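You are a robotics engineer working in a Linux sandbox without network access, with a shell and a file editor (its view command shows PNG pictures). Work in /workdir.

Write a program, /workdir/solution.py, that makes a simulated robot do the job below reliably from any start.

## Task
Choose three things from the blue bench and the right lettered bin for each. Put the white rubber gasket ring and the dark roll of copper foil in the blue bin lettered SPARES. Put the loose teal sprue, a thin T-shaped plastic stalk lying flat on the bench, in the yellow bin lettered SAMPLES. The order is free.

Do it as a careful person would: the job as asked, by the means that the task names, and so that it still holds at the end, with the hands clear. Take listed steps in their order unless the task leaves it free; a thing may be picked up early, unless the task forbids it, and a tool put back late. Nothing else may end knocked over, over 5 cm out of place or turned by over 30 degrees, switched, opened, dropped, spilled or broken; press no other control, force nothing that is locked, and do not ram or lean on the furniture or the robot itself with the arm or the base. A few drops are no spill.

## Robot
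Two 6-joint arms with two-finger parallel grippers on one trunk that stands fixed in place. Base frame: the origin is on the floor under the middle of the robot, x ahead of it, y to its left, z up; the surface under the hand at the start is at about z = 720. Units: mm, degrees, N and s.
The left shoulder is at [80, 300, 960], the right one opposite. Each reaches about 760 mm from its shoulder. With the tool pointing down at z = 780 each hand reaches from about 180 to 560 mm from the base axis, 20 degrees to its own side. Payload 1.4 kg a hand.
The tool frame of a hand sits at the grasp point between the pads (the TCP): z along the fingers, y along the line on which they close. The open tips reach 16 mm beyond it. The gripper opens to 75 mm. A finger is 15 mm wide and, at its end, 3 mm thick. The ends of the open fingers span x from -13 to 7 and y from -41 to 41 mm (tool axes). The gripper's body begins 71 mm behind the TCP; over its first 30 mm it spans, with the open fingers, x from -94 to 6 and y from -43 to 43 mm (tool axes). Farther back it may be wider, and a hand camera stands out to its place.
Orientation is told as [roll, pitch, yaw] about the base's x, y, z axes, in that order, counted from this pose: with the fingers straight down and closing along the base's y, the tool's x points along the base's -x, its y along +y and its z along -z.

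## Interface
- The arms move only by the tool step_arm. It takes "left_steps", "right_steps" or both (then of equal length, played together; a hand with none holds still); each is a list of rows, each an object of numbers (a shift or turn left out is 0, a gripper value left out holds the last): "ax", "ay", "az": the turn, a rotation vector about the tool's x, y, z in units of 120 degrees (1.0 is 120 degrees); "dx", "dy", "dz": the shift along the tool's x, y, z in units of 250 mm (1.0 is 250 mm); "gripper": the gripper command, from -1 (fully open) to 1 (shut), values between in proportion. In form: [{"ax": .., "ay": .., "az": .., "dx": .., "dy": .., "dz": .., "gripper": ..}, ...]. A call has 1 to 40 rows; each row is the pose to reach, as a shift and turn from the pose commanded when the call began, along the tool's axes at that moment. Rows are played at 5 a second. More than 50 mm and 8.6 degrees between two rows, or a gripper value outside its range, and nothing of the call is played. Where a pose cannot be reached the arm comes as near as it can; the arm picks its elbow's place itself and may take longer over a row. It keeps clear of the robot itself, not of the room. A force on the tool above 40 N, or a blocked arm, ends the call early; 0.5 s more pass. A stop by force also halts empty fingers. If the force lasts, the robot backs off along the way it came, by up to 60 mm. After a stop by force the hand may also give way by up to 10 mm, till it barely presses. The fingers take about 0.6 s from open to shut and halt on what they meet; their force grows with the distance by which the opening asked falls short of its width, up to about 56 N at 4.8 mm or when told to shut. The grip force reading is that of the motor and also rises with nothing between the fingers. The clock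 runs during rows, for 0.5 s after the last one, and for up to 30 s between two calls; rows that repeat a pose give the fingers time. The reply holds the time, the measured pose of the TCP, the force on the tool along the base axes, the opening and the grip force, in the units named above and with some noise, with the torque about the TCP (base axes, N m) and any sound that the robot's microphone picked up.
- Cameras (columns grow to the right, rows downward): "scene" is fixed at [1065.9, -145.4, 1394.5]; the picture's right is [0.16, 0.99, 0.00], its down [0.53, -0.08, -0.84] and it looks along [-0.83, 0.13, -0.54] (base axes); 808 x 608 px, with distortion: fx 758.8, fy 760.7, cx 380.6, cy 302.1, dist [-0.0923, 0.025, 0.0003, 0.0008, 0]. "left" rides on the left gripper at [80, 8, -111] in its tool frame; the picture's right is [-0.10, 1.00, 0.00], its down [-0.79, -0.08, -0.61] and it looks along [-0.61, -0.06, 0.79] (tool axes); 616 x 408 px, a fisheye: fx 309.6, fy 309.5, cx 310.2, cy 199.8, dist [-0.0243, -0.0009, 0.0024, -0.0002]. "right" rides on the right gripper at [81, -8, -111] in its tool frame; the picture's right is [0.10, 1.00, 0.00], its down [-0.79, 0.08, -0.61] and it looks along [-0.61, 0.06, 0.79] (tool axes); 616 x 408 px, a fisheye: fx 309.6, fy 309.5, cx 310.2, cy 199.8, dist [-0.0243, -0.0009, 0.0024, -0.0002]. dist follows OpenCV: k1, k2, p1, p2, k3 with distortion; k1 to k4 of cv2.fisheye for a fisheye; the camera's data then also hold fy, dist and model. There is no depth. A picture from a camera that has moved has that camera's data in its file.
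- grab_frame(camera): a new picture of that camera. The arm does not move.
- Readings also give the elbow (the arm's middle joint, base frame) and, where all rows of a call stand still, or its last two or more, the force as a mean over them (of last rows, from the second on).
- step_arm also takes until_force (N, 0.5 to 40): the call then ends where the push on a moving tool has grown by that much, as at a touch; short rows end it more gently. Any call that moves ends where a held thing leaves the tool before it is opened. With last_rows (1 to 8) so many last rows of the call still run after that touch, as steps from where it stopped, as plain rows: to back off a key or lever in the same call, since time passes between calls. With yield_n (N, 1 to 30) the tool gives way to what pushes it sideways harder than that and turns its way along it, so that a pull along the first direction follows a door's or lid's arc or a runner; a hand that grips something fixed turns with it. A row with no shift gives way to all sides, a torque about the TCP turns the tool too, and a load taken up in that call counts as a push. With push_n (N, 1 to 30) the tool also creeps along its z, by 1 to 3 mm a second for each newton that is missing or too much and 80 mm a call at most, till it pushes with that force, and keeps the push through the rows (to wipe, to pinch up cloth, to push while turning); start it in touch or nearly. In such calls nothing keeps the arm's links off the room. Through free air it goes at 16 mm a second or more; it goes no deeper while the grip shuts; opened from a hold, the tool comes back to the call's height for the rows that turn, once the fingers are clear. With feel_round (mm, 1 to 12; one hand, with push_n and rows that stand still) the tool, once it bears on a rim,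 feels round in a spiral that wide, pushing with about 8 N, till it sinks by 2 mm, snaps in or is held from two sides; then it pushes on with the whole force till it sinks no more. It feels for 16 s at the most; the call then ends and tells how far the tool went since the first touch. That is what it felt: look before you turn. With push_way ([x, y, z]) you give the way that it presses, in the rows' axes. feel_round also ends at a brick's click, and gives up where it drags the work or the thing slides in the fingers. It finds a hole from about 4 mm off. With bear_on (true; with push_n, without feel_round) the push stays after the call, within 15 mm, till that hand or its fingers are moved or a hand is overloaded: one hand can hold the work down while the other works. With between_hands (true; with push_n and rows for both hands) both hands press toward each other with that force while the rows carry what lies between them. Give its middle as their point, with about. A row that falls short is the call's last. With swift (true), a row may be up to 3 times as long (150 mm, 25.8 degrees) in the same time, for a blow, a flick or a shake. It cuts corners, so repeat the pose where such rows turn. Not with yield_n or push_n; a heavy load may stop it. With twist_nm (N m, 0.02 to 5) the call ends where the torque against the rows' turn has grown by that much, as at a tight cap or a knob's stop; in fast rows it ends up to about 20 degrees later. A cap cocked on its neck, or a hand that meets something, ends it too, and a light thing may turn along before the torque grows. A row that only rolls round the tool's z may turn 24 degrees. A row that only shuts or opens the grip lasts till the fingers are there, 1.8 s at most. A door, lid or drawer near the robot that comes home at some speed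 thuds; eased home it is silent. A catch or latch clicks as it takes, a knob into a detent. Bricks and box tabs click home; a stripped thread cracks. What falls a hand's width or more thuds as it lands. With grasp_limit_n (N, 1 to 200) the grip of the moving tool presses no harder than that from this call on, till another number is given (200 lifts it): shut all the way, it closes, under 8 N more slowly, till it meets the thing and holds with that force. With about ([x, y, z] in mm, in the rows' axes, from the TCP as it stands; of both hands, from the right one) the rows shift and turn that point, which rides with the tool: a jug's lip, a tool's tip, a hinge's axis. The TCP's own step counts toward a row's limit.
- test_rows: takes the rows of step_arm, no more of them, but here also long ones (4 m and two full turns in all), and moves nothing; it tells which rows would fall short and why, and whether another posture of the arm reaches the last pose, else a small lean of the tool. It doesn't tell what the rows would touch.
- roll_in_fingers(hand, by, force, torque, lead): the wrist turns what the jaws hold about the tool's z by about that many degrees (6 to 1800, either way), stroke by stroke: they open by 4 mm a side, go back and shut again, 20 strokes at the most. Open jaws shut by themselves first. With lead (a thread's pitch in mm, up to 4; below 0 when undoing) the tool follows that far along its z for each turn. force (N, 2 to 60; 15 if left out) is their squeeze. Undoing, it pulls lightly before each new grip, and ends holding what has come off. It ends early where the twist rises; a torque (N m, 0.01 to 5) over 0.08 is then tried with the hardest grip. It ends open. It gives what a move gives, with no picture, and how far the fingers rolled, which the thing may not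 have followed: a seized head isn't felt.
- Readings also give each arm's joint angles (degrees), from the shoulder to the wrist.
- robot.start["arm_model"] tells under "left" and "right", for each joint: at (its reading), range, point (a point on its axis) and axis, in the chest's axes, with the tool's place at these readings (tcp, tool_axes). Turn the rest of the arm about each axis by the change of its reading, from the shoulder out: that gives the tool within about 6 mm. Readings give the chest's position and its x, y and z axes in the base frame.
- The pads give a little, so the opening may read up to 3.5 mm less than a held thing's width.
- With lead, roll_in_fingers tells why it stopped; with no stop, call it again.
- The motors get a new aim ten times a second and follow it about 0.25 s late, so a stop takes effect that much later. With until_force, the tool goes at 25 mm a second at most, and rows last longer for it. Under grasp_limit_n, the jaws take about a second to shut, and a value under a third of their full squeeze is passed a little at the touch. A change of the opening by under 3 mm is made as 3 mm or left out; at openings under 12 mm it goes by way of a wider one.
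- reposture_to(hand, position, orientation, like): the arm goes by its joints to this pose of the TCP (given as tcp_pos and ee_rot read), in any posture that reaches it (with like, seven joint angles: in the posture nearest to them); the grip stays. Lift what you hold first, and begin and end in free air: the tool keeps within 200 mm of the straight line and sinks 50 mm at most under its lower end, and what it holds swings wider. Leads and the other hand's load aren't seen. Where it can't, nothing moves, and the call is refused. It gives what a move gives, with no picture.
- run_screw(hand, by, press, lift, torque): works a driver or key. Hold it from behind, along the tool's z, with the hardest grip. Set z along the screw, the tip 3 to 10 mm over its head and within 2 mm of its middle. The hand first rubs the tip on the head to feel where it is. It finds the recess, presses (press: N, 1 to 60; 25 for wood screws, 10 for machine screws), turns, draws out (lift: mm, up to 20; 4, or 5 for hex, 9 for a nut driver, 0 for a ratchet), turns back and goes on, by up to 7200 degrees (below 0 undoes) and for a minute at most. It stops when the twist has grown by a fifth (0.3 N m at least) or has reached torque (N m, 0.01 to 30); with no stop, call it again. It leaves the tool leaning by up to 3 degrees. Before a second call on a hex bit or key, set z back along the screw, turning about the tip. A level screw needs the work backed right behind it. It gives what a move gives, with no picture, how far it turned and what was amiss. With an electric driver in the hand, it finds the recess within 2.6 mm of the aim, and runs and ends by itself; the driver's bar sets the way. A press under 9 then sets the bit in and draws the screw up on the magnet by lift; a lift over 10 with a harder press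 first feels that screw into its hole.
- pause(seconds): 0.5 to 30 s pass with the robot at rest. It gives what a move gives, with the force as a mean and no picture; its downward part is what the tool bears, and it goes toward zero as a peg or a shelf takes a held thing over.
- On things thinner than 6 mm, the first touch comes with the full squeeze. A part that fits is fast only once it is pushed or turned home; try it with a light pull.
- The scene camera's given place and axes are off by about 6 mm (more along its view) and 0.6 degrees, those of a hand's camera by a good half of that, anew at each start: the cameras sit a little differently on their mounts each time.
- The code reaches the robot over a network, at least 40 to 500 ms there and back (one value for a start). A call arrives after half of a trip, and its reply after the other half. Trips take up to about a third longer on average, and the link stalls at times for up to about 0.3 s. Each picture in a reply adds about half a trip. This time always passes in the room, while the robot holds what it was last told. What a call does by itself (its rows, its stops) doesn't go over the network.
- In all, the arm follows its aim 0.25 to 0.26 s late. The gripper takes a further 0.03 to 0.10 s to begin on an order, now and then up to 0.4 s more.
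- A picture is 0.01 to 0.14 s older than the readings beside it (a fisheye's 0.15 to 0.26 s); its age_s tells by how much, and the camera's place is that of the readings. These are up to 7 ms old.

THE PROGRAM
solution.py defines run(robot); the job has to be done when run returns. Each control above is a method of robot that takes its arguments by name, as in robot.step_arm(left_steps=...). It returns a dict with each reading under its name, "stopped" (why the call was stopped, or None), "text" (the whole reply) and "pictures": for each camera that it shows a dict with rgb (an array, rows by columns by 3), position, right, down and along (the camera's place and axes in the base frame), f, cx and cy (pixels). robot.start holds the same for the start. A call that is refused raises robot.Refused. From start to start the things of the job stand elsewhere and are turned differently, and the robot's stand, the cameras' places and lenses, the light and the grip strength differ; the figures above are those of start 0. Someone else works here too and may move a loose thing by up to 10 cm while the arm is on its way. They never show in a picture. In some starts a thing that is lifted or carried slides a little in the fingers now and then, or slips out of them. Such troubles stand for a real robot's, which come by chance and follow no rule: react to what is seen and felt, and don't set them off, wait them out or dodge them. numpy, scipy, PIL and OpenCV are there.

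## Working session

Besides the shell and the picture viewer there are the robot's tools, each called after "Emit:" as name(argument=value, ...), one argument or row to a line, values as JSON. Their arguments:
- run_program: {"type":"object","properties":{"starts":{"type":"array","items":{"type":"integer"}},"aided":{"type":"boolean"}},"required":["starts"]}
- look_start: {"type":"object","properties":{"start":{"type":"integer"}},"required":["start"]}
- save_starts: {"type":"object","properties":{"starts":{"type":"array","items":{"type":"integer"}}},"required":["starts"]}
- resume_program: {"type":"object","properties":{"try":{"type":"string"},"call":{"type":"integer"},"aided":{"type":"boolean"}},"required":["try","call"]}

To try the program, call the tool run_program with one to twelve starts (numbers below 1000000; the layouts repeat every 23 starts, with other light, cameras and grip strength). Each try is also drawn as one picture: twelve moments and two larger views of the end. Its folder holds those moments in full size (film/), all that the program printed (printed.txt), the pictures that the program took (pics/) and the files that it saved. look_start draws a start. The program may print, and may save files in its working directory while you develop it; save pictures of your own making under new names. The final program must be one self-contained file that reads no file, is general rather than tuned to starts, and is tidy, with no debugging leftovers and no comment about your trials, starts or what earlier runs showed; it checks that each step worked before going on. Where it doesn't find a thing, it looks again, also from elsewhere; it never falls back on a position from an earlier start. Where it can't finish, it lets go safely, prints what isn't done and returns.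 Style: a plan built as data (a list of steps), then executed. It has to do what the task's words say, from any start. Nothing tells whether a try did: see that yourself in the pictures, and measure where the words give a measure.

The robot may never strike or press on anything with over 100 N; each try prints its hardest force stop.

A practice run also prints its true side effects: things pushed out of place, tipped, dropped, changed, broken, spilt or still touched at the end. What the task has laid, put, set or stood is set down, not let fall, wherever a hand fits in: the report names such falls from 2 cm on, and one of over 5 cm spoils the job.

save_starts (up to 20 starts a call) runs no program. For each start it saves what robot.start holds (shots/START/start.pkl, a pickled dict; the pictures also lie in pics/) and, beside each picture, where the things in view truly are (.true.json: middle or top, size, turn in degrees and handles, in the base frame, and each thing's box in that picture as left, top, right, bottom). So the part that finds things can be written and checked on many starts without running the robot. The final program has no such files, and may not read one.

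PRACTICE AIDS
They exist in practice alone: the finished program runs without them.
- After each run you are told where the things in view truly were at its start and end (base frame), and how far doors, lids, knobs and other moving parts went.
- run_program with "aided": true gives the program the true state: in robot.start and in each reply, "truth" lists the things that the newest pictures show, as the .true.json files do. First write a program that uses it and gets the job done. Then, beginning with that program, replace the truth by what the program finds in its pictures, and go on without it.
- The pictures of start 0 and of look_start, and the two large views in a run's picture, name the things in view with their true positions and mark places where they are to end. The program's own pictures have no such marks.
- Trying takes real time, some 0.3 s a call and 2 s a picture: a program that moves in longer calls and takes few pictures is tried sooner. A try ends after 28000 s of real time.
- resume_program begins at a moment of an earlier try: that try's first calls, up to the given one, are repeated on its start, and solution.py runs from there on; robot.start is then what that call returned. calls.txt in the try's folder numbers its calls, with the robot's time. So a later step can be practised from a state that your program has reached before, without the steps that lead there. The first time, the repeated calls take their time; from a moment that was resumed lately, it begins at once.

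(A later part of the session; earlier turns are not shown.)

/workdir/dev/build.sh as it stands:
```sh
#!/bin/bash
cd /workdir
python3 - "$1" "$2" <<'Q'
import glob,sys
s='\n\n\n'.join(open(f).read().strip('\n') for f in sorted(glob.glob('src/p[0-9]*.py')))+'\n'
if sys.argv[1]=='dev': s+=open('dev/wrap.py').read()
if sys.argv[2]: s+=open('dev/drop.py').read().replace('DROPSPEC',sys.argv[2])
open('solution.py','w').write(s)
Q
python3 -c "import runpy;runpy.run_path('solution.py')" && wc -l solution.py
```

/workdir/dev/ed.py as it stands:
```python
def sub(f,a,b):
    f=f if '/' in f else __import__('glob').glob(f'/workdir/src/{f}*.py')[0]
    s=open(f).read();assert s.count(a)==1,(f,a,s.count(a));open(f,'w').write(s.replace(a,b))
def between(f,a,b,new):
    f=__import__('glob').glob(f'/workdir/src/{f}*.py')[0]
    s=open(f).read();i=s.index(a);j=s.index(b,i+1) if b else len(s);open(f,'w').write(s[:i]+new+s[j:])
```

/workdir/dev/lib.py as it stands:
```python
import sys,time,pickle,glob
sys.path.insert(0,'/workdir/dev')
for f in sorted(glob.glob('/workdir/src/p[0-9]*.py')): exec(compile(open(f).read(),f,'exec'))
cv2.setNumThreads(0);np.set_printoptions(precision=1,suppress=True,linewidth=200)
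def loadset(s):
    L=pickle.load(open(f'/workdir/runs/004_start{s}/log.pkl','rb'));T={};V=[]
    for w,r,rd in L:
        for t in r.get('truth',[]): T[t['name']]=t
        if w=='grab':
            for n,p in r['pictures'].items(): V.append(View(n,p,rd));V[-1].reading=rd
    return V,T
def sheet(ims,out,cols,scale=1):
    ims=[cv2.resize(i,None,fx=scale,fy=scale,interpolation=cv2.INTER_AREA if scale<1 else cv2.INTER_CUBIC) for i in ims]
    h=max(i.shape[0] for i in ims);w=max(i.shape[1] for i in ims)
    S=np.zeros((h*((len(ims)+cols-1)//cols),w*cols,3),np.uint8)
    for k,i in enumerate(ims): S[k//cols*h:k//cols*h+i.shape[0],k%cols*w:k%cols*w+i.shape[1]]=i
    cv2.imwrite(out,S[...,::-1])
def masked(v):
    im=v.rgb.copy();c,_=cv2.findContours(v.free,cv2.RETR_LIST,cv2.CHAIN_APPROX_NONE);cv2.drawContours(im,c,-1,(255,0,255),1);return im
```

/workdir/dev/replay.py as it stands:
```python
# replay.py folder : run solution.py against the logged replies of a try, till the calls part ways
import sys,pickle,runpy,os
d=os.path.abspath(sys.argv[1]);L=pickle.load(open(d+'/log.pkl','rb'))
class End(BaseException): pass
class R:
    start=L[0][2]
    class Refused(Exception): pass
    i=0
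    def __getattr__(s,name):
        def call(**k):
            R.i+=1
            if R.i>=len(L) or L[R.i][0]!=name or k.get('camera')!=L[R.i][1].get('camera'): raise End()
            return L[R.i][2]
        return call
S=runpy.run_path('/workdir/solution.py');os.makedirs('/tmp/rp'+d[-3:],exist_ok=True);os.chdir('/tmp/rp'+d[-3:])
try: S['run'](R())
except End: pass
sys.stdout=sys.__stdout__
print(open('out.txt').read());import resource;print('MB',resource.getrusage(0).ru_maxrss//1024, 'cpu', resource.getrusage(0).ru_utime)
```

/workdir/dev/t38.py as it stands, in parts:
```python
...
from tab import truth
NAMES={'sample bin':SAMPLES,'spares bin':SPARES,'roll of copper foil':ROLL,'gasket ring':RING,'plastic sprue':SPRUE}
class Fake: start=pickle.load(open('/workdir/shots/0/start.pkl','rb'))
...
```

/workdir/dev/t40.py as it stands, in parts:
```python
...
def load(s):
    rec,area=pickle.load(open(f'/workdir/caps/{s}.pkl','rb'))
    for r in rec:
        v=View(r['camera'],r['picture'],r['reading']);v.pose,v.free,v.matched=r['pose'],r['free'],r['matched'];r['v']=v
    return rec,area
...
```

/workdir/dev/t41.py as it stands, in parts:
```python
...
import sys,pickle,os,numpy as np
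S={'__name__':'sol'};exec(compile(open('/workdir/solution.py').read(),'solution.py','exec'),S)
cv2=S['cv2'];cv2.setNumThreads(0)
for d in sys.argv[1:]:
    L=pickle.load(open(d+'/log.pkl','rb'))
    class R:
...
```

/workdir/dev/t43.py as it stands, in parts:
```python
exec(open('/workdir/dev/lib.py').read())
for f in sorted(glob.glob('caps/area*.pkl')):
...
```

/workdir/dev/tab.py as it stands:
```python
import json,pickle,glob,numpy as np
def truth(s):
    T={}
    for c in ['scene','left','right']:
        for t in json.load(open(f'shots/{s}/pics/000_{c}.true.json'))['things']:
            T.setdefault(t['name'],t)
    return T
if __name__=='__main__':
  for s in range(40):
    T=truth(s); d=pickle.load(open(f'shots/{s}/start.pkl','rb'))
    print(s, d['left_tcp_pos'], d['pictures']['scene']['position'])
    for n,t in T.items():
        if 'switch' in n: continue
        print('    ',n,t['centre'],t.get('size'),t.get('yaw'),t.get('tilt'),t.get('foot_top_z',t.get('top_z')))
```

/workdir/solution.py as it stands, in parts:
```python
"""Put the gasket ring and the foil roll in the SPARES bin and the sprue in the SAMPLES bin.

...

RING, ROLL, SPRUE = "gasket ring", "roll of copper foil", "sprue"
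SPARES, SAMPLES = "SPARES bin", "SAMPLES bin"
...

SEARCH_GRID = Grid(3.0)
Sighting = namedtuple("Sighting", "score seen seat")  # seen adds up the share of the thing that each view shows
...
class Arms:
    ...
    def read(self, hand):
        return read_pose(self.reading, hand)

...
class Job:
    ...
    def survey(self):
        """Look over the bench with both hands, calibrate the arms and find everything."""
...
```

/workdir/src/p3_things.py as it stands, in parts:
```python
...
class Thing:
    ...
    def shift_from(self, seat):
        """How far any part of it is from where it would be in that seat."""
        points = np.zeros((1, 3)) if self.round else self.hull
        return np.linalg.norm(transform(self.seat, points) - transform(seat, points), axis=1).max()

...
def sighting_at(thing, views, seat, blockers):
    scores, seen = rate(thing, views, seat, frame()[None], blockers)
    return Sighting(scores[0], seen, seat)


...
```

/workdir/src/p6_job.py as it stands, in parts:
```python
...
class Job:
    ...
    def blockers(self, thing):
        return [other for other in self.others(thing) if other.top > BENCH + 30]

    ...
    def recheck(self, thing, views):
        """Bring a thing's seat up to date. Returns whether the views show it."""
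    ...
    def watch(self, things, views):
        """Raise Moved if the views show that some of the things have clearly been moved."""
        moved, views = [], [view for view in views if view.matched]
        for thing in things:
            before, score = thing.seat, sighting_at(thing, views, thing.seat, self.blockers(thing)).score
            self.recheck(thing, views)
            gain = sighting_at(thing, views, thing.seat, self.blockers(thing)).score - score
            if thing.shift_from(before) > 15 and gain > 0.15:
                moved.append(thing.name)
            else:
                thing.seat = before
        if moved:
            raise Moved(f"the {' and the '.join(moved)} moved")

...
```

View /workdir/view/a.png

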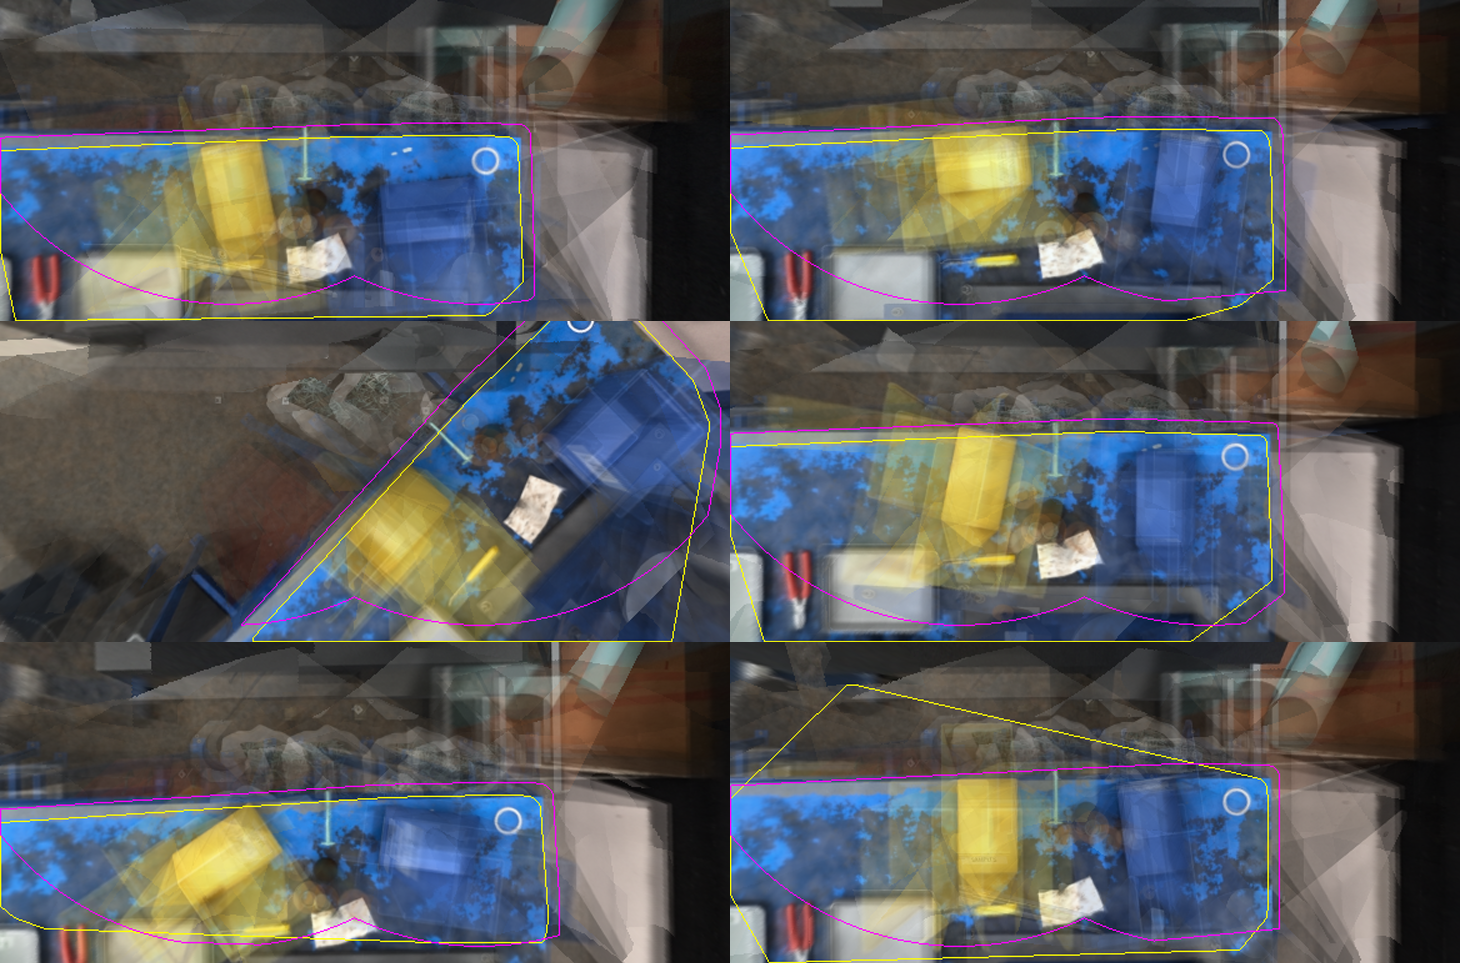

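```bash
cd /workdir && dev/build.sh >/dev/null && cat > dev/t44.py <<'E'
# t44.py part : survey replay on all logs; margin of things inside the area, seat errors
import sys,pickle,os,glob,numpy as np
sys.path.insert(0,'/workdir/dev')
from tab import truth
S={'__name__':'sol'};exec(compile(open('/workdir/solution.py').read(),'solution.py','exec'),S)
cv2=S['cv2'];cv2.setNumThreads(0)
N={'sample bin':'SAMPLES bin','spares bin':'SPARES bin','roll of copper foil':'roll of copper foil','gasket ring':'gasket ring','plastic sprue':'sprue'}
ds=[d for d in sorted(glob.glob('runs/0*')) if int(d[5:8])>=9 and os.path.exists(d+'/log.pkl')]
for d in ds[int(sys.argv[1])::2]:
    L=pickle.load(open(d+'/log.pkl','rb'))
    class R:
        start=L[0][2];i=0
        def __getattr__(s,name):
            def call(**k):
                R.i+=1; assert L[R.i][0]==name; return L[R.i][2]
            return call
    j=S['Job'](R())
    try: j.survey()
    except Exception as e: print(d,'skip',repr(e));continue
    s=int(d.split('start')[1])%23;T=truth(s)
    if s+23<40: T={**truth(s+23),**T}
    G=S['SEARCH_GRID'];dist=cv2.distanceTransform(np.uint8(j.area),cv2.DIST_L2,5)*3;o=[]
    for k,n in N.items():
        seat=j.things[n].seat
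        if seat is None: o.append('NONE');continue
        c,r=((seat[:2,3]-G.low)/3).round().astype(int)
        o.append(f"{dist[r,c]:.0f}/"+(f"{np.linalg.norm(seat[:2,3]-T[k]['centre'][:2]):.0f}" if k in T else '-'))
    print(d[5:],s,len(j.references),*o,flush=True)
E
(python3 dev/t44.py 0 > o1 2>&1 & python3 dev/t44.py 1 > o2 2>&1; wait); sort o1 o2
```

```text
Still running in the background as job /tmp/bash_jobs.1000/01fa758e0e2f (pid 16527).
```

```bash
cd /workdir && sort o1 o2 | sed 's/_start/ /' | paste - - | column -t -s$'\t'
```

```text
bash: column: command not found
```

```bash
cd /workdir && sort o1 o2 | sed 's/_start/ /' | paste - -
```

```text
009 212 5 11 153/8 168/14 167/10 93/16 72/11	009 213 6 11 138/23 195/10 180/13 87/10 67/14
009 217 10 11 129/10 150/8 111/7 87/5 69/10	009 218 11 11 171/16 165/6 156/8 90/5 72/10
009 219 12 11 92/5 147/6 131/4 96/5 78/6	009 220 13 11 147/3 210/6 184/3 90/8 66/5
009 221 14 11 114/7 169/10 173/8 90/11 66/10	009 222 15 11 87/5 147/5 172/5 90/5 72/3
009 223 16 11 171/4 204/4 191/5 87/6 69/2	010 212 5 11 150/8 168/14 167/10 92/15 75/11
010 221 14 11 114/7 169/10 173/8 90/12 66/11	015 217 10 11 129/10 150/8 114/8 90/5 69/10
015 219 12 11 93/4 144/6 131/3 93/4 78/5	015 221 14 11 114/7 169/10 173/8 90/12 66/11
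015 222 15 11 87/6 150/5 175/6 93/5 72/3	015 223 16 11 171/4 204/5 191/6 90/6 69/3
015 224 17 11 129/6 210/5 182/6 93/5 69/8	016 225 18 10 107/3 286/2 139/4 91/8 76/4
016 226 19 11 183/4 219/12 195/8 84/13 69/7	016 227 20 11 159/3 174/1 177/2 90/4 69/2
016 228 21 11 150/13 141/8 193/12 93/8 69/10	017 1000 11 11 171/17 162/7 159/9 87/5 78/10
017 1001 12 11 93/1 144/1 135/1 93/1 77/2	017 1002 13 11 147/5 210/8 183/5 93/8 66/7
017 1003 14 11 114/6 170/10 173/6 90/12 69/9	017 1004 15 11 90/6 150/6 175/7 90/6 72/4
017 1005 16 11 171/4 201/4 191/5 87/6 69/3	017 1006 17 11 132/6 214/4 182/5 90/3 69/7
017 1007 18 10 109/6 296/4 141/4 94/4 77/4	018 1008 19 11 183/6 222/14 193/10 84/15 69/8
018 1009 20 11 159/4 174/0 177/2 87/2 72/3	018 1010 21 11 150/14 141/8 194/11 93/6 69/10
018 1011 22 11 150/6 205/3 126/5 90/3 69/7	018 1012 0 11 135/5 189/5 218/5 87/4 75/3
018 1013 1 11 162/6 178/3 72/4 90/4 69/6	018 1014 2 11 141/15 138/7 136/10 93/3 73/12
018 1015 3 11 141/0 138/3 157/1 90/3 73/4	019 230 0 11 134/6 192/5 219/5 87/4 72/4
019 233 3 11 138/2 138/4 156/1 90/4 72/4	019 236 6 11 300/20 240/7 243/11 101/7 164/13
019 239 9 11 121/6 192/12 183/9 84/14 63/10	019 242 12 11 93/1 144/1 135/2 96/1 81/1
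019 245 15 11 87/5 150/4 171/5 93/5 72/3	020 231 1 11 162/6 176/5 72/5 93/5 68/7
020 234 4 11 123/5 243/13 192/9 84/15 69/6	020 237 7 11 120/8 234/9 195/6 89/7 66/5
020 240 10 11 132/11 150/9 113/9 92/6 66/11	020 243 13 11 150/2 213/4 183/1 90/5 69/4
020 246 16 11 171/6 198/7 194/8 87/7 69/4	020 249 19 11 186/9 223/17 195/14 84/19 69/11
020 252 22 11 146/8 205/4 124/6 90/5 66/8	
```

```bash
cd /workdir && grep -H "PLAN" runs/0{15,16,17,18,19,20}*/out.txt | grep -E "seat \[ *[-0-9.]+ +[-0-9.]+ +720" | cut -c1-170; grep -h "PLAN roll" runs/0{17,18,20}*/out.txt | awk '{print $8}' | sort -n | tail -8 | tr '\n' ' '; echo; python3 - <<'E'
import ast,re,collections
src=open('solution.py').read();t=ast.parse(src)
print('long lines',[i+1 for i,l in enumerate(src.split('\n')) if len(l)>120],'trailing',[i+1 for i,l in enumerate(src.split('\n')) if l!=l.rstrip()])
words=collections.Counter(re.findall(r'\w+',src))
names=set()
for n in ast.walk(t):
    if isinstance(n,(ast.FunctionDef,ast.ClassDef)): names.add(n.name)
    if isinstance(n,ast.Name) and isinstance(n.ctx,ast.Store): names.add(n.id)
    if isinstance(n,ast.Attribute) and isinstance(n.ctx,ast.Store): names.add(n.attr)
    if isinstance(n,ast.alias): names.add(n.asname or n.name)
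print('once',[n for n in names if words[n]<2])
for f in ast.walk(t):
    if isinstance(f,ast.FunctionDef):
        st={n.id for n in ast.walk(f) if isinstance(n,ast.Name) and isinstance(n.ctx,ast.Store)}|{a.arg for a in f.args.args}
        ld={n.id for n in ast.walk(f) if isinstance(n,ast.Name) and isinstance(n.ctx,ast.Load)}
        u=st-ld-{'_','self'}
        if u: print(f.name,u)
print(re.findall(r'.*(?:print|open\(|truth|pickle).*',src))
E
python3 -m pyflakes solution.py 2>&1 | head; python3 -m pycodestyle --max-line-length=120 solution.py 2>&1 | head
```

```text
runs/020_start240/out.txt:   PLAN roll of copper foil right cost 156 lean 0 tilt 18 from [ 311.4 -329.4  753.8] to [399.   12.8 753.8] seat [402.  14. 720. 180.]
runs/020_start243/out.txt:   PLAN roll of copper foil right cost 85 lean 44 tilt 0 from [584.3   2.8 779.9] to [352.5  60.5 779.9] seat [354.  62. 720.  45.]
runs/020_start246/out.txt:   PLAN roll of copper foil right cost 93 lean 34 tilt -18 from [561.   -7.4 751.4] to [349.6  36.  751.4] seat [354.  38. 720.  30.]
37 42 42 46 47 85 93 156 
long lines [] trailing []
once ['run']
error_covariance {'block'}
could_be_at {'seat'}
outline {'v', 'u'}
probes {'blur', 'eye'}
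probes {'eye'}
probes {'eye'}
probes {'eye'}
['                print(f"Trying again, as {trouble}")', '            print(f"Not done: {\' \'.join(filter(None, step))}: {trouble}")']
python3.13: No module named pyflakes
python3.13: No module named pycodestyle
```

```bash
cd /workdir && (timeout 560 python3 dev/t38.py up 10 10 > o1 2>&1 & timeout 560 python3 dev/t38.py up 11 10 > o2 2>&1; wait); cat o1 o2 | cut -c1-420
```

```text
0 ['l c26 ln-20,0'] . . . . . . . . . . 15s
2 ['l c29 ln-10,0'] . . . . [r c144 ln16,0 > l c16 ln16,0 room12 r520] . . . . . 14s
4 ['l c31 ln-10,0'] . . . . . . . . . . 21s
6 ['l c27 ln-20,0'] . . . . . . . . . . 20s
8 ['l c27 ln-10,0'] . . . . . . . . . . 19s
10 ['l c29 ln-10,0'] . . . . . . . . . . 23s
12 ['l c26 ln-10,0'] . . . . . . . . . . 12s
14 ['l c46 ln0,0'] . . . . . . . . . . 11s
16 ['l c32 ln-10,0'] . [r c112 ln44,0 > l c14 ln24,0 room10 r522] . [r c81 ln36,0 > l c14 ln24,0 room75 r595] . . . . . . 21s
19 ['l c29 ln-10,0'] . . . . . . . . . . 24s
21 ['l c31 ln-10,0'] . . . . . . . . . . 17s
1 ['l c37 ln-10,-12'] . . . . . . . . . . 18s
3 ['l c31 ln-10,0'] . . . . . . . . . . 17s
5 ['l c27 ln-10,0'] . . . . . . . . . . 16s
7 ['l c30 ln-10,0'] [r c94 ln8,0 > l c13 ln24,0 room14 r512] . . . . . . . . . 22s
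9 ['l c30 ln-10,0'] . . . . . . . . . . 17s
11 ['l c36 ln20,0'] . . . . . . . . . . 16s
13 ['l c31 ln-10,0'] . . . . . . . . . . 13s
15 ['l c28 ln-10,0'] . . . . . . . . . . 19s
17 ['l c30 ln-10,0'] . . . . . . . . . . 20s
20 ['l c28 ln-10,0'] . . . . . . . . . . 22s
22 ['l c30 ln-10,0'] . . . . . . . . . . 18s
```

```bash
cd /workdir && dev/build.sh && tail -12 solution.py && md5sum solution.py
```

```text
1476 solution.py
        self.arms.travel(PARKED, FULL_GAP)


def run(robot):
    job, failures = Job(robot), (Trouble, robot.Refused, ValueError, cv2.error)
    for step in PLAN:
        try:
            getattr(job, step.action)(*filter(None, step[1:]))
        except failures as trouble:
            print(f"Not done: {' '.join(filter(None, step))}: {trouble}")
            with contextlib.suppress(*failures):
                job.let_go()
eea374fa86bcbf9f6f8b7a56bec194f3  solution.py
```

Emit:
run_program(
  starts=[2000,2001,2002,2003,2004,2005,2006,2007],
)

```text
start 2000: the program ran to its end; ended at 300 s after 135 calls; force stops 0; side effects: none; picture: runs/021_start2000/film.png
truly, at the start (base frame, mm): gasket ring middle [405.0, 365.0, 723.0]; spares bin middle [553.0, 264.0, 782.0], turned 165.0 degrees; roll of copper foil middle [445.0, 9.0, 762.0], turned -115.0 degrees; plastic sprue middle [389.0, -67.0, 723.0], turned -90.0 degrees; sample bin middle [476.0, -236.0, 782.0], turned 71.0 degrees; gasket pick middle [657.0, -252.0, 728.0], turned -86.0 degrees; white rag middle [645.0, -38.0, 724.0], its own corners [[658.0, 44.0, 728.0], [702.0, -101.0, 722.0], [618.0, -110.0, 724.0], [583.0, 12.0, 723.0]], 91% lying open; gasket tray middle [715.0, -480.0, 731.0], turned -90.0 degrees
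truly, at the end (base frame, mm): gasket ring middle [558.0, 208.0, 727.0]; spares bin middle [552.0, 264.0, 782.0], turned 165.0 degrees; roll of copper foil middle [577.0, 295.0, 766.0], turned -97.0 degrees; plastic sprue middle [458.0, -240.0, 727.0], turned -110.0 degrees; sample bin middle [476.0, -236.0, 782.0], turned 71.0 degrees
truly, parts that move: power switch of the foil press turns from 0 (shut) to 90 (open) degrees: 90 at the start, 90 to 90 on the way, 90 at the end; heat switch of the foil press turns from 0 (shut) to 90 (open) degrees: 90 at the start, 90 to 90 on the way, 90 at the end; dwell switch of the foil press turns from 0 (shut) to 90 (open) degrees: 0 at the start, 0 to 0 on the way, 0 at the end; heated die of the foil press slides from 0 (shut) to 56 (open) mm: -0 at the start, -0 to -0 on the way, -0 at the end
Trying again, as the roll of copper foil is not where it was

start 2001: the program ran to its end; ended at 270 s after 114 calls; force stops 0; side effects: none; picture: runs/021_start2001/film.png
truly, at the start (base frame, mm): gasket ring middle [355.0, 365.0, 723.0]; spares bin middle [456.0, 198.0, 782.0], turned 90.0 degrees; roll of copper foil middle [488.0, -74.0, 762.0], turned -141.0 degrees; plastic sprue middle [339.0, -67.0, 723.0], turned -90.0 degrees; sample bin middle [412.0, -252.0, 782.0], turned -101.0 degrees; gasket pick middle [607.0, -252.0, 728.0], turned -86.0 degrees; gasket tray middle [665.0, -480.0, 731.0], turned -90.0 degrees; white rag middle [595.0, -38.0, 724.0], its own corners [[608.0, 44.0, 728.0], [652.0, -101.0, 722.0], [568.0, -110.0, 724.0], [533.0, 12.0, 723.0]], 91% lying open; power switch of the foil press middle [784.0, -395.0, 785.0], turned to 90.0 degrees (shut 0.0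, open 90.0); heat switch of the foil press middle [784.0, -465.0, 785.0], turned to 90.0 degrees (shut 0.0, open 90.0)
truly, at the end (base frame, mm): gasket ring middle [412.0, 188.0, 727.0]; spares bin middle [456.0, 198.0, 782.0], turned 90.0 degrees; roll of copper foil middle [497.0, 180.0, 766.0], turned -172.0 degrees; plastic sprue middle [402.0, -250.0, 727.0], turned -101.0 degrees; sample bin middle [412.0, -252.0, 782.0], turned -101.0 degrees; gasket pick middle [607.0, -252.0, 728.0], turned -86.0 degrees
truly, parts that move: power switch of the foil press turns from 0 (shut) to 90 (open) degrees: 90 at the start, 90 to 90 on the way, 90 at the end; heat switch of the foil press turns from 0 (shut) to 90 (open) degrees: 90 at the start, 90 to 90 on the way, 90 at the end; dwell switch of the foil press turns from 0 (shut) to 90 (open) degrees: 0 at the start, 0 to 0 on the way, 0 at the end; heated die of the foil press slides from 0 (shut) to 56 (open) mm: -0 at the start, -0 to -0 on the way, -0 at the end; stamp button of the foil press slides from 0 (shut) to 6 (open) mm: -0 at the start, -0 to -0 on the way, -0 at the end

start 2002: the program ran to its end; ended at 267 s after 127 calls; force stops 0; side effects: none; picture: runs/021_start2002/film.png
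truly, at the start (base frame, mm): gasket ring middle [405.0, 315.0, 723.0]; spares bin middle [562.0, 165.0, 782.0], turned 4.0 degrees; roll of copper foil middle [392.0, -37.0, 762.0], turned -170.0 degrees; plastic sprue middle [389.0, -117.0, 723.0], turned -90.0 degrees; sample bin middle [496.0, -355.0, 782.0], turned -165.0 degrees; gasket pick middle [657.0, -302.0, 728.0], turned -86.0 degrees; white rag middle [645.0, -88.0, 724.0], its own corners [[658.0, -6.0, 728.0], [702.0, -151.0, 722.0], [618.0, -160.0, 724.0], [583.0, -38.0, 723.0]], 91% lying open; gasket tray middle [715.0, -530.0, 731.0], turned -90.0 degrees
truly, at the end (base frame, mm): gasket ring middle [557.0, 112.0, 727.0]; spares bin middle [560.0, 164.0, 782.0], turned 4.0 degrees; roll of copper foil middle [577.0, 193.0, 766.0], turned -88.0 degrees; plastic sprue middle [495.0, -336.0, 727.0], turned -164.0 degrees; sample bin middle [496.0, -355.0, 782.0], turned -165.0 degrees
truly, parts that move: power switch of the foil press turns from 0 (shut) to 90 (open) degrees: 90 at the start, 90 to 90 on the way, 90 at the end; heat switch of the foil press turns from 0 (shut) to 90 (open) degrees: 90 at the start, 90 to 90 on the way, 90 at the end; heated die of the foil press slides from 0 (shut) to 56 (open) mm: -0 at the start, -0 to -0 on the way, -0 at the end; dwell switch of the foil press turns from 0 (shut) to 90 (open) degrees: 0 at the start, 0 to 0 on the way, 0 at the end; stamp button of the foil press slides from 0 (shut) to 6 (open) mm: -0 at the start, -0 to -0 on the way, -0 at the end
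Trying again, as the roll of copper foil is not where it was

start 2003: the program ran to its end; ended at 259 s after 119 calls; force stops 0; side effects: none; picture: runs/021_start2003/film.png
truly, at the start (base frame, mm): gasket ring middle [455.0, 365.0, 723.0]; spares bin middle [498.0, 176.0, 782.0], turned -9.0 degrees; roll of copper foil middle [565.0, -75.0, 762.0], turned -178.0 degrees; plastic sprue middle [439.0, -67.0, 723.0], turned -90.0 degrees; sample bin middle [520.0, -310.0, 782.0], turned -147.0 degrees; gasket pick middle [707.0, -252.0, 728.0], turned -86.0 degrees; white rag middle [695.0, -38.0, 724.0], its own corners [[708.0, 44.0, 728.0], [752.0, -101.0, 722.0], [668.0, -110.0, 724.0], [633.0, 12.0, 723.0]], 91% lying open; gasket tray middle [765.0, -480.0, 731.0], turned -90.0 degrees
truly, at the end (base frame, mm): gasket ring middle [492.0, 225.0, 727.0]; spares bin middle [498.0, 176.0, 782.0], turned -8.0 degrees; roll of copper foil middle [510.0, 134.0, 766.0], turned -156.0 degrees; plastic sprue middle [507.0, -302.0, 727.0], turned -147.0 degrees; sample bin middle [520.0, -310.0, 782.0], turned -147.0 degrees
truly, parts that move: heated die of the foil press slides from 0 (shut) to 56 (open) mm: -0 at the start, -0 to -0 on the way, -0 at the end; power switch of the foil press turns from 0 (shut) to 90 (open) degrees: 90 at the start, 90 to 90 on the way, 90 at the end; heat switch of the foil press turns from 0 (shut) to 90 (open) degrees: 90 at the start, 90 to 90 on the way, 90 at the end; dwell switch of the foil press turns from 0 (shut) to 90 (open) degrees: 0 at the start, 0 to 0 on the way, 0 at the end
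Trying again, as the SAMPLES bin moved
Trying again, as the SAMPLES bin moved

start 2004: the program ran to its end; ended at 256 s after 114 calls; force stops 0; side effects: none; picture: runs/021_start2004/film.png
truly, at the start (base frame, mm): gasket ring middle [405.0, 365.0, 723.0]; spares bin middle [446.0, 198.0, 782.0], turned -165.0 degrees; roll of copper foil middle [537.0, 1.0, 762.0], turned 154.0 degrees; plastic sprue middle [389.0, -67.0, 723.0], turned -90.0 degrees; sample bin middle [470.0, -337.0, 782.0], turned -106.0 degrees; gasket pick middle [657.0, -252.0, 728.0], turned -86.0 degrees; white rag middle [645.0, -38.0, 724.0], its own corners [[658.0, 44.0, 728.0], [702.0, -101.0, 722.0], [618.0, -110.0, 724.0], [583.0, 12.0, 723.0]], 91% lying open; gasket tray middle [715.0, -480.0, 731.0], turned -90.0 degrees
truly, at the end (base frame, mm): gasket ring middle [413.0, 245.0, 727.0]; spares bin middle [446.0, 198.0, 782.0], turned -165.0 degrees; roll of copper foil middle [467.0, 181.0, 766.0], turned 170.0 degrees; plastic sprue middle [458.0, -331.0, 727.0], turned -106.0 degrees; sample bin middle [470.0, -337.0, 782.0], turned -106.0 degrees
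truly, parts that move: power switch of the foil press turns from 0 (shut) to 90 (open) degrees: 90 at the start, 90 to 90 on the way, 90 at the end; heat switch of the foil press turns from 0 (shut) to 90 (open) degrees: 90 at the start, 90 to 90 on the way, 90 at the end; dwell switch of the foil press turns from 0 (shut) to 90 (open) degrees: 0 at the start, 0 to 0 on the way, 0 at the end; heated die of the foil press slides from 0 (shut) to 56 (open) mm: -0 at the start, -0 to -0 on the way, -0 at the end

start 2005: the program ran to its end; ended at 233 s after 112 calls; force stops 0; side effects: none; picture: runs/021_start2005/film.png
truly, at the start (base frame, mm): gasket ring middle [355.0, 365.0, 723.0]; spares bin middle [514.0, 207.0, 782.0], turned -92.0 degrees; roll of copper foil middle [461.0, 0.0, 762.0], turned 105.0 degrees; plastic sprue middle [339.0, -67.0, 723.0], turned -90.0 degrees; sample bin middle [401.0, -240.0, 782.0], turned -148.0 degrees; gasket pick middle [607.0, -252.0, 728.0], turned -86.0 degrees; gasket tray middle [665.0, -480.0, 731.0], turned -90.0 degrees; white rag middle [595.0, -38.0, 724.0], its own corners [[608.0, 44.0, 728.0], [652.0, -101.0, 722.0], [568.0, -110.0, 724.0], [533.0, 12.0, 723.0]], 91% lying open; power switch of the foil press middle [784.0, -395.0, 785.0], turned to 90.0 degrees (shut 0.0, open 90.0); heat switch of the foil press middle [784.0, -465.0, 785.0], turned to 90.0 degrees (shut 0.0, open 90.0)
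truly, at the end (base frame, mm): gasket ring middle [457.0, 191.0, 727.0]; spares bin middle [514.0, 207.0, 782.0], turned -92.0 degrees; roll of copper foil middle [553.0, 189.0, 766.0], turned 45.0 degrees; plastic sprue middle [380.0, -237.0, 727.0], turned -147.0 degrees; sample bin middle [401.0, -240.0, 782.0], turned -148.0 degrees; gasket pick middle [607.0, -252.0, 728.0], turned -86.0 degrees
truly, parts that move: power switch of the foil press turns from 0 (shut) to 90 (open) degrees: 90 at the start, 90 to 90 on the way, 90 at the end; heat switch of the foil press turns from 0 (shut) to 90 (open) degrees: 90 at the start, 90 to 90 on the way, 90 at the end; dwell switch of the foil press turns from 0 (shut) to 90 (open) degrees: 0 at the start, 0 to 0 on the way, 0 at the end; stamp button of the foil press slides from 0 (shut) to 6 (open) mm: -0 at the start, -0 to -0 on the way, -0 at the end; heated die of the foil press slides from 0 (shut) to 56 (open) mm: -0 at the start, -0 to -0 on the way, -0 at the end

start 2006: the program ran to its end; ended at 238 s after 113 calls; force stops 0; side effects: none; picture: runs/021_start2006/film.png
truly, at the start (base frame, mm): gasket ring middle [405.0, 315.0, 723.0]; spares bin middle [474.0, 152.0, 782.0], turned 62.0 degrees; roll of copper foil middle [535.0, -66.0, 762.0], turned 9.0 degrees; plastic sprue middle [389.0, -117.0, 723.0], turned -90.0 degrees; sample bin middle [479.0, -333.0, 782.0], turned 144.0 degrees; gasket pick middle [657.0, -302.0, 728.0], turned -86.0 degrees; white rag middle [645.0, -88.0, 724.0], its own corners [[658.0, -6.0, 728.0], [702.0, -151.0, 722.0], [618.0, -160.0, 724.0], [583.0, -38.0, 723.0]], 91% lying open; gasket tray middle [715.0, -530.0,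 731.0], turned -90.0 degrees
truly, at the end (base frame, mm): gasket ring middle [420.0, 157.0, 727.0]; spares bin middle [474.0, 152.0, 782.0], turned 62.0 degrees; roll of copper foil middle [518.0, 147.0, 766.0], turned 84.0 degrees; plastic sprue middle [467.0, -343.0, 727.0], turned -37.0 degrees; sample bin middle [479.0, -333.0, 782.0], turned 144.0 degrees
truly, parts that move: power switch of the foil press turns from 0 (shut) to 90 (open) degrees: 90 at the start, 90 to 90 on the way, 90 at the end; heat switch of the foil press turns from 0 (shut) to 90 (open) degrees: 90 at the start, 90 to 90 on the way, 90 at the end; heated die of the foil press slides from 0 (shut) to 56 (open) mm: -0 at the start, -0 to -0 on the way, -0 at the end; dwell switch of the foil press turns from 0 (shut) to 90 (open) degrees: 0 at the start, 0 to 0 on the way, 0 at the end

start 2007: the program ran to its end; ended at 242 s after 111 calls; force stops 0; side effects: none; picture: runs/021_start2007/film.png
truly, at the start (base frame, mm): gasket ring middle [355.0, 365.0, 723.0]; spares bin middle [465.0, 187.0, 782.0], turned 110.0 degrees; roll of copper foil middle [450.0, 20.0, 762.0], turned -169.0 degrees; plastic sprue middle [339.0, -67.0, 723.0], turned -90.0 degrees; sample bin middle [420.0, -368.0, 782.0], turned -20.0 degrees; gasket pick middle [607.0, -252.0, 728.0], turned -86.0 degrees; gasket tray middle [665.0, -480.0, 731.0], turned -90.0 degrees; white rag middle [595.0, -38.0, 724.0], its own corners [[608.0, 44.0, 728.0], [652.0, -101.0, 722.0], [568.0, -110.0, 724.0], [533.0, 12.0, 723.0]], 91% lying open; power switch of the foil press middle [784.0, -395.0, 785.0], turned to 90.0 degrees (shut 0.0, open 90.0); heat switch of the foil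 press middle [784.0, -465.0, 785.0], turned to 90.0 degrees (shut 0.0, open 90.0)
truly, at the end (base frame, mm): gasket ring middle [419.0, 180.0, 727.0]; spares bin middle [465.0, 187.0, 782.0], turned 110.0 degrees; roll of copper foil middle [506.0, 195.0, 766.0], turned -163.0 degrees; plastic sprue middle [413.0, -377.0, 727.0], turned -20.0 degrees; sample bin middle [420.0, -368.0, 782.0], turned -20.0 degrees
truly, parts that move: power switch of the foil press turns from 0 (shut) to 90 (open) degrees: 90 at the start, 90 to 90 on the way, 90 at the end; heat switch of the foil press turns from 0 (shut) to 90 (open) degrees: 90 at the start, 90 to 90 on the way, 90 at the end; heated die of the foil press slides from 0 (shut) to 56 (open) mm: -0 at the start, -0 to -0 on the way, -0 at the end; dwell switch of the foil press turns from 0 (shut) to 90 (open) degrees: 0 at the start, 0 to 0 on the way, 0 at the end; stamp button of the foil press slides from 0 (shut) to 6 (open) mm: -0 at the start, -0 to -0 on the way, -0 at the end
```

```bash
cd /workdir && cp solution.py dev/clean_eea374fa.py && dev/build.sh dev
```

```text
1545 solution.py
```

Emit:
run_program(
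  starts=[2003],
  aided=true,
)

```text
start 2003: the program ran to its end; ended at 243 s after 114 calls; force stops 0; side effects: none; picture: runs/022_start2003/film.png
truly, at the start (base frame, mm): gasket ring middle [455.0, 365.0, 723.0]; spares bin middle [498.0, 176.0, 782.0], turned -9.0 degrees; roll of copper foil middle [565.0, -75.0, 762.0], turned -178.0 degrees; plastic sprue middle [439.0, -67.0, 723.0], turned -90.0 degrees; sample bin middle [520.0, -310.0, 782.0], turned -147.0 degrees; gasket pick middle [707.0, -252.0, 728.0], turned -86.0 degrees; white rag middle [695.0, -38.0, 724.0], its own corners [[708.0, 44.0, 728.0], [752.0, -101.0, 722.0], [668.0, -110.0, 724.0], [633.0, 12.0, 723.0]], 91% lying open; gasket tray middle [765.0, -480.0, 731.0], turned -90.0 degrees
truly, at the end (base frame, mm): gasket ring middle [492.0, 226.0, 727.0]; spares bin middle [498.0, 176.0, 782.0], turned -9.0 degrees; roll of copper foil middle [521.0, 142.0, 766.0], turned -156.0 degrees; plastic sprue middle [510.0, -299.0, 727.0], turned -147.0 degrees; sample bin middle [520.0, -310.0, 782.0], turned -147.0 degrees
truly, parts that move: heated die of the foil press slides from 0 (shut) to 56 (open) mm: -0 at the start, -0 to -0 on the way, -0 at the end; power switch of the foil press turns from 0 (shut) to 90 (open) degrees: 90 at the start, 90 to 90 on the way, 90 at the end; heat switch of the foil press turns from 0 (shut) to 90 (open) degrees: 90 at the start, 90 to 90 on the way, 90 at the end; dwell switch of the foil press turns from 0 (shut) to 90 (open) degrees: 0 at the start, 0 to 0 on the way, 0 at the end
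```

```bash
cd /workdir && ls runs/021_start2003 runs/021_start2003/pics | head -30 | tr '\n' ' '; echo; head -c 900 runs/021_start2003/calls.txt; echo; f=$(ls runs/021_start2003/pics/*.json | sed -n 20p); cat $f | head -c 700; echo; grep -E "SAMPLES bin" runs/022_start2003/out.txt | cut -c1-150; awk '{print $1,$2,$3,$4,$5,$6}' runs/021_start2003/calls.txt | sed -n 15,100p | cut -c1-40 | tr '\n' '|'
```

```text
runs/021_start2003: calls.txt film film.png pics printed.txt solution.py  runs/021_start2003/pics: 000_left.json 000_left.png 000_right.json 000_right.png 000_scene.json 000_scene.png 003_left.json 003_left.png 004_right.json 004_right.png 007_left.json 007_left.png 008_right.json 008_right.png 011_left.json 011_left.png 012_right.json 012_right.png 014_left.json 014_left.png 015_right.json 
1 1.4 s step_arm
2 4.6 s step_arm
3 4.7 s grab_frame
4 7.0 s grab_frame
5 9.9 s step_arm
6 10.0 s grab_frame
7 10.5 s grab_frame
8 14.2 s step_arm
9 14.3 s grab_frame
10 14.6 s grab_frame
11 19.1 s step_arm
12 19.2 s grab_frame
13 19.4 s grab_frame
14 24.0 s step_arm
15 24.1 s grab_frame
16 24.3 s grab_frame
17 24.6 s grab_frame
18 59.0 s step_arm
19 62.3 s step_arm
20 62.4 s grab_frame
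21 62.9 s grab_frame
22 65.5 s step_arm
23 67.3 s step_arm
24 69.3 s step_arm
25 71.3 s step_arm
26 71.4 s grab_frame
27 73.9 s step_arm
28 76.3 s step_arm
29 76.4 s grab_frame
30 79.8 s step_arm
31 84.8 s step_arm
32 89.3 s step_arm
33 89.3 s grab_frame
34 89.8 s grab_frame
35 96.9 s step_arm
36 96.9 s grab_frame
37 97.4 s grab_frame
38 102.1 s step_arm
39 104.1 s step_arm
40 106.2 s step_arm
41 108.2 s step_arm
42 110.7 s step_arm
43 113.1 s step_arm
44 114.3 s step_arm
45 115.9 s step_arm
46 117.5 s st
{"position": [452.0, 671.0, 1531.7], "right": [-0.987, 0.1607, 0.0], "down": [0.1135, 0.6972, -0.7079], "along": [-0.1137, -0.6987, -0.7064], "f": 518.8, "cx": 380.6, "cy": 302.1, "fy": 520.1, "dist": [-0.0923, 0.025, 0.0003, 0.0008, 0], "model": "radial", "age_s": 0.023}
      search SAMPLES bin 11 0.85/5.54 [ 535.1 -303.1  720.   -55.7]
   SURVEY SAMPLES bin [15.1  6.9] 1.3
      refine SAMPLES bin ['l', 's'] 0.91/1.00 [ 532.2 -304.1  720.   -55.2] shift [-3.  -1.   0.   0.5]
      refine SAMPLES bin ['l', 's'] 0.93/0.09 [ 535.4 -304.9  720.   -57.8] shift [ 0.3 -1.8  0.  -2.1]
      search SAMPLES bin 2 0.03/0.68 [293.1 -88.4 720.  -23.3]
      refine SAMPLES bin ['l', 's'] 0.90/1.09 [ 532.1 -304.2  720.   -55.4] shift [-3.  -1.1  0.   0.3]
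      refine SAMPLES bin ['l', 's'] 0.72/0.72 [ 535.2 -302.5  720.   -55.4] shift [0.1 0.6 0.  0.3]
      refine SAMPLES bin ['r', 's'] 0.86/1.51 [ 535.5 -304.3  720.   -56.1] shift [ 0.4 -1.2  0.  -0.4]
      refine SAMPLES bin ['r', 's'] 0.85/1.42 [ 534.6 -300.8  720.   -55.9] shift [-0.6  2.3  0.  -0.2]
15 24.1 s grab_frame  |16 24.3 s grab_frame  |17 24.6 s grab_frame  |18 59.0 s step_arm  |19 62.3 s step_arm  |20 62.4 s grab_frame  |21 62.9 s grab_frame  |22 65.5 s step_arm  |23 67.3 s step_arm  |24 69.3 s step_arm  |25 71.3 s step_arm  |26 71.4 s grab_frame  |27 73.9 s step_arm  |28 76.3 s step_arm  |29 76.4 s grab_frame  |30 79.8 s step_arm  |31 84.8 s step_arm  |32 89.3 s step_arm  |33 89.3 s grab_frame  |34 89.8 s grab_frame  |35 96.9 s step_arm  |36 96.9 s grab_frame  |37 97.4 s grab_frame  |38 102.1 s step_arm  |39 104.1 s step_arm  |40 106.2 s step_arm  |41 108.2 s step_arm  |42 110.7 s step_arm  |43 113.1 s step_arm  |44 114.3 s step_arm  |45 115.9 s step_arm  |46 117.5 s step_arm  |47 117.6 s grab_frame  |48 121.7 s step_arm  |49 127.9 s step_arm  |50 128.0 s grab_frame  |51 128.8 s grab_frame  |52 132.4 s step_arm  |53 132.5 s grab_frame  |54 132.9 s grab_frame  |55 133.4 s grab_frame  |56 135.7 s step_arm  |57 137.9 s step_arm  |58 140.0 s step_arm  |59 140.1 s grab_frame  |60 142.5 s step_arm  |61 142.6 s grab_frame  |62 144.3 s step_arm  |63 145.8 s step_arm  |64 148.5 s step_arm  |65 153.6 s step_arm  |66 156.9 s step_arm  |67 157.0 s grab_frame  |68 157.3 s grab_frame  |69 159.4 s step_arm  |70 161.3 s step_arm  |71 163.8 s step_arm  |72 165.9 s step_arm  |73 168.3 s step_arm  |74 170.7 s step_arm  |75 173.1 s step_arm  |76 175.1 s step_arm  |77 178.0 s step_arm  |78 178.1 s grab_frame  |79 181.5 s step_arm  |80 185.7 s step_arm  |81 189.2 s step_arm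  |82 189.2 s grab_frame  |83 189.7 s grab_frame  |84 191.7 s step_arm  |85 193.8 s step_arm  |86 195.8 s step_arm  |87 197.8 s step_arm  |88 197.9 s grab_frame  |89 200.2 s step_arm  |90 202.6 s step_arm  |91 202.7 s grab_frame  |92 206.5 s step_arm  |93 211.1 s step_arm  |94 214.4 s step_arm  |95 214.4 s grab_frame  |96 215.1 s grab_frame  |97 217.7 s step_arm  |98 219.9 s step_arm  |99 222.0 s step_arm  |100 224.1 s step_arm  |
```

```bash
cd /workdir && ls runs/021_start2003/pics/*.png | xargs -n1 basename | tr '\n' ' '; python3 - <<'E'
import glob,cv2,numpy as np
fs=sorted(glob.glob('/workdir/runs/021_start2003/pics/*.png'))[3:]
calls=[int(l.split()[0]) for l in open('/workdir/runs/021_start2003/calls.txt') if 'grab' in l]
m=dict(zip(calls,fs));print(len(calls),len(fs),m[33],m[34])
a,b=cv2.imread(m[33]),cv2.imread(m[34]);S=np.zeros((608,616+808,3),np.uint8);S[:408,:616]=a;S[:,616:]=b;cv2.imwrite('/workdir/view/a.png',S)
E
```

```text
000_left.png 000_right.png 000_scene.png 003_left.png 004_right.png 007_left.png 008_right.png 011_left.png 012_right.png 014_left.png 015_right.png 018_left.png 019_right.png 020_scene.png 024_left.png 025_scene.png 031_left.png 035_left.png 040_left.png 041_scene.png 044_left.png 045_scene.png 058_left.png 062_left.png 063_scene.png 065_left.png 066_scene.png 067_scene.png 071_left.png 074_left.png 081_left.png 082_scene.png 094_left.png 099_right.png 100_scene.png 105_right.png 109_right.png 114_right.png 115_scene.png 126_right.png 131_left.png 132_scene.png 134_left.png 135_scene.png 138_right.png 139_scene.png 43 43 /workdir/runs/021_start2003/pics/040_left.png /workdir/runs/021_start2003/pics/041_scene.png
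```

View /workdir/view/a.png

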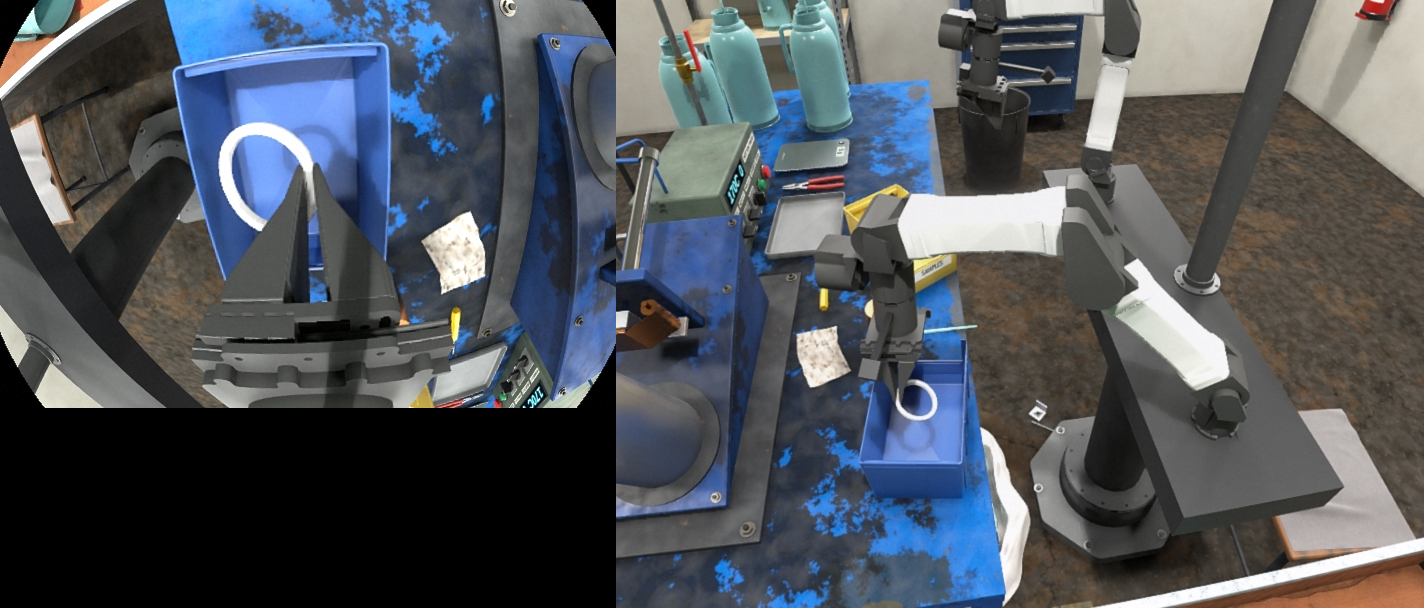

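```bash
cd /workdir && python3 - <<'E'
import sys;sys.path.insert(0,'dev')
from ed import *
sub('p6','''            before, score = thing.seat, sighting_at(thing, views, thing.seat, self.blockers(thing)).score
            self.recheck(thing, views)
            gain = sighting_at(thing, views, thing.seat, self.blockers(thing)).score - score
            if thing.shift_from(before) > 15 and gain > 0.15:
                moved.append(thing.name)
            else:
                thing.seat = before
''','''            before = sighting_at(thing, views, thing.seat, self.blockers(thing))
            self.recheck(thing, views)
            now = sighting_at(thing, views, thing.seat, self.blockers(thing))
            if thing.shift_from(before.seat) > 15 and now.score > before.score + 0.15 and now.seen > 0.4:
                moved.append(thing.name)
            else:
                thing.seat = before.seat
''')
E
dev/build.sh dev && (python3 dev/replay.py runs/020_start237 | grep -E -B7 "bin moved" | cut -c1-150 & python3 dev/replay.py runs/022_start2003 | tail -3; wait); grep -h "refine S" runs/0{17,18,19,20}*/out.txt | sed -E 's/.*\] ([0-9.]+)\/([0-9.]+) .*/\2/' | sort -n | awk '{a[NR]=$1} END{print NR, a[int(NR*.01)+1], a[int(NR*.05)], a[int(NR*.1)], a[int(NR*.5)]}'
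```

```text
1545 solution.py
cpu 61.238374651 MB 399

MB 399 cpu 58.612286
404 0.67 0.89 1.00 1.35
```

```bash
cd /workdir && grep -B9 "bin moved" runs/020_start237/out.txt | cut -c1-150; dev/build.sh && md5sum solution.py
```

```text
 72   view right ok surprise at tcp [-0.1  0.4 -0.   0.   0.  -0. ] chi 1
      search roll of copper foil 3 0.64/2.52 [ 506.9 -105.9  720.     0. ]
      search roll of copper foil 3 0.50/1.73 [ 496.1 -114.3  720.    37.6]
   PLAN roll of copper foil left cost 37 lean 36 tilt 0 from [ 506.3 -103.5  780.2] to [522.1 266.7 784.2] seat [524.4 266.1 724.  -12.9]
 73 166.0 l n19 at[ 505.3 -104.6  999.4] lag[  1.    1.2 -16.    1.    1.2  -0.2] F[-10.8, 8.7, -4.2] w75.0 g0.1 75.0  
 74   view left ok surprise at tcp [ 0.1  0.4 -0.3  0.1  0.   0.1] chi 0
      refine SAMPLES bin ['l', 's'] 0.18/1.15 [ 399.4 -241.8  720.    11.9] shift [ 3.8 -4.   0.  -0.7]
      search SAMPLES bin 2 0.62/1.52 [ 412.6 -319.9  720.     9.3]
      refine SPARES bin ['l', 's'] 0.65/1.00 [ 508.   232.6  720.  -103. ] shift [ 2.2  3.2  0.  -0. ]
Trying again, as the SAMPLES bin moved
1476 solution.py
7fd0c78417c36582bf4018351f13b3a2  solution.py
```

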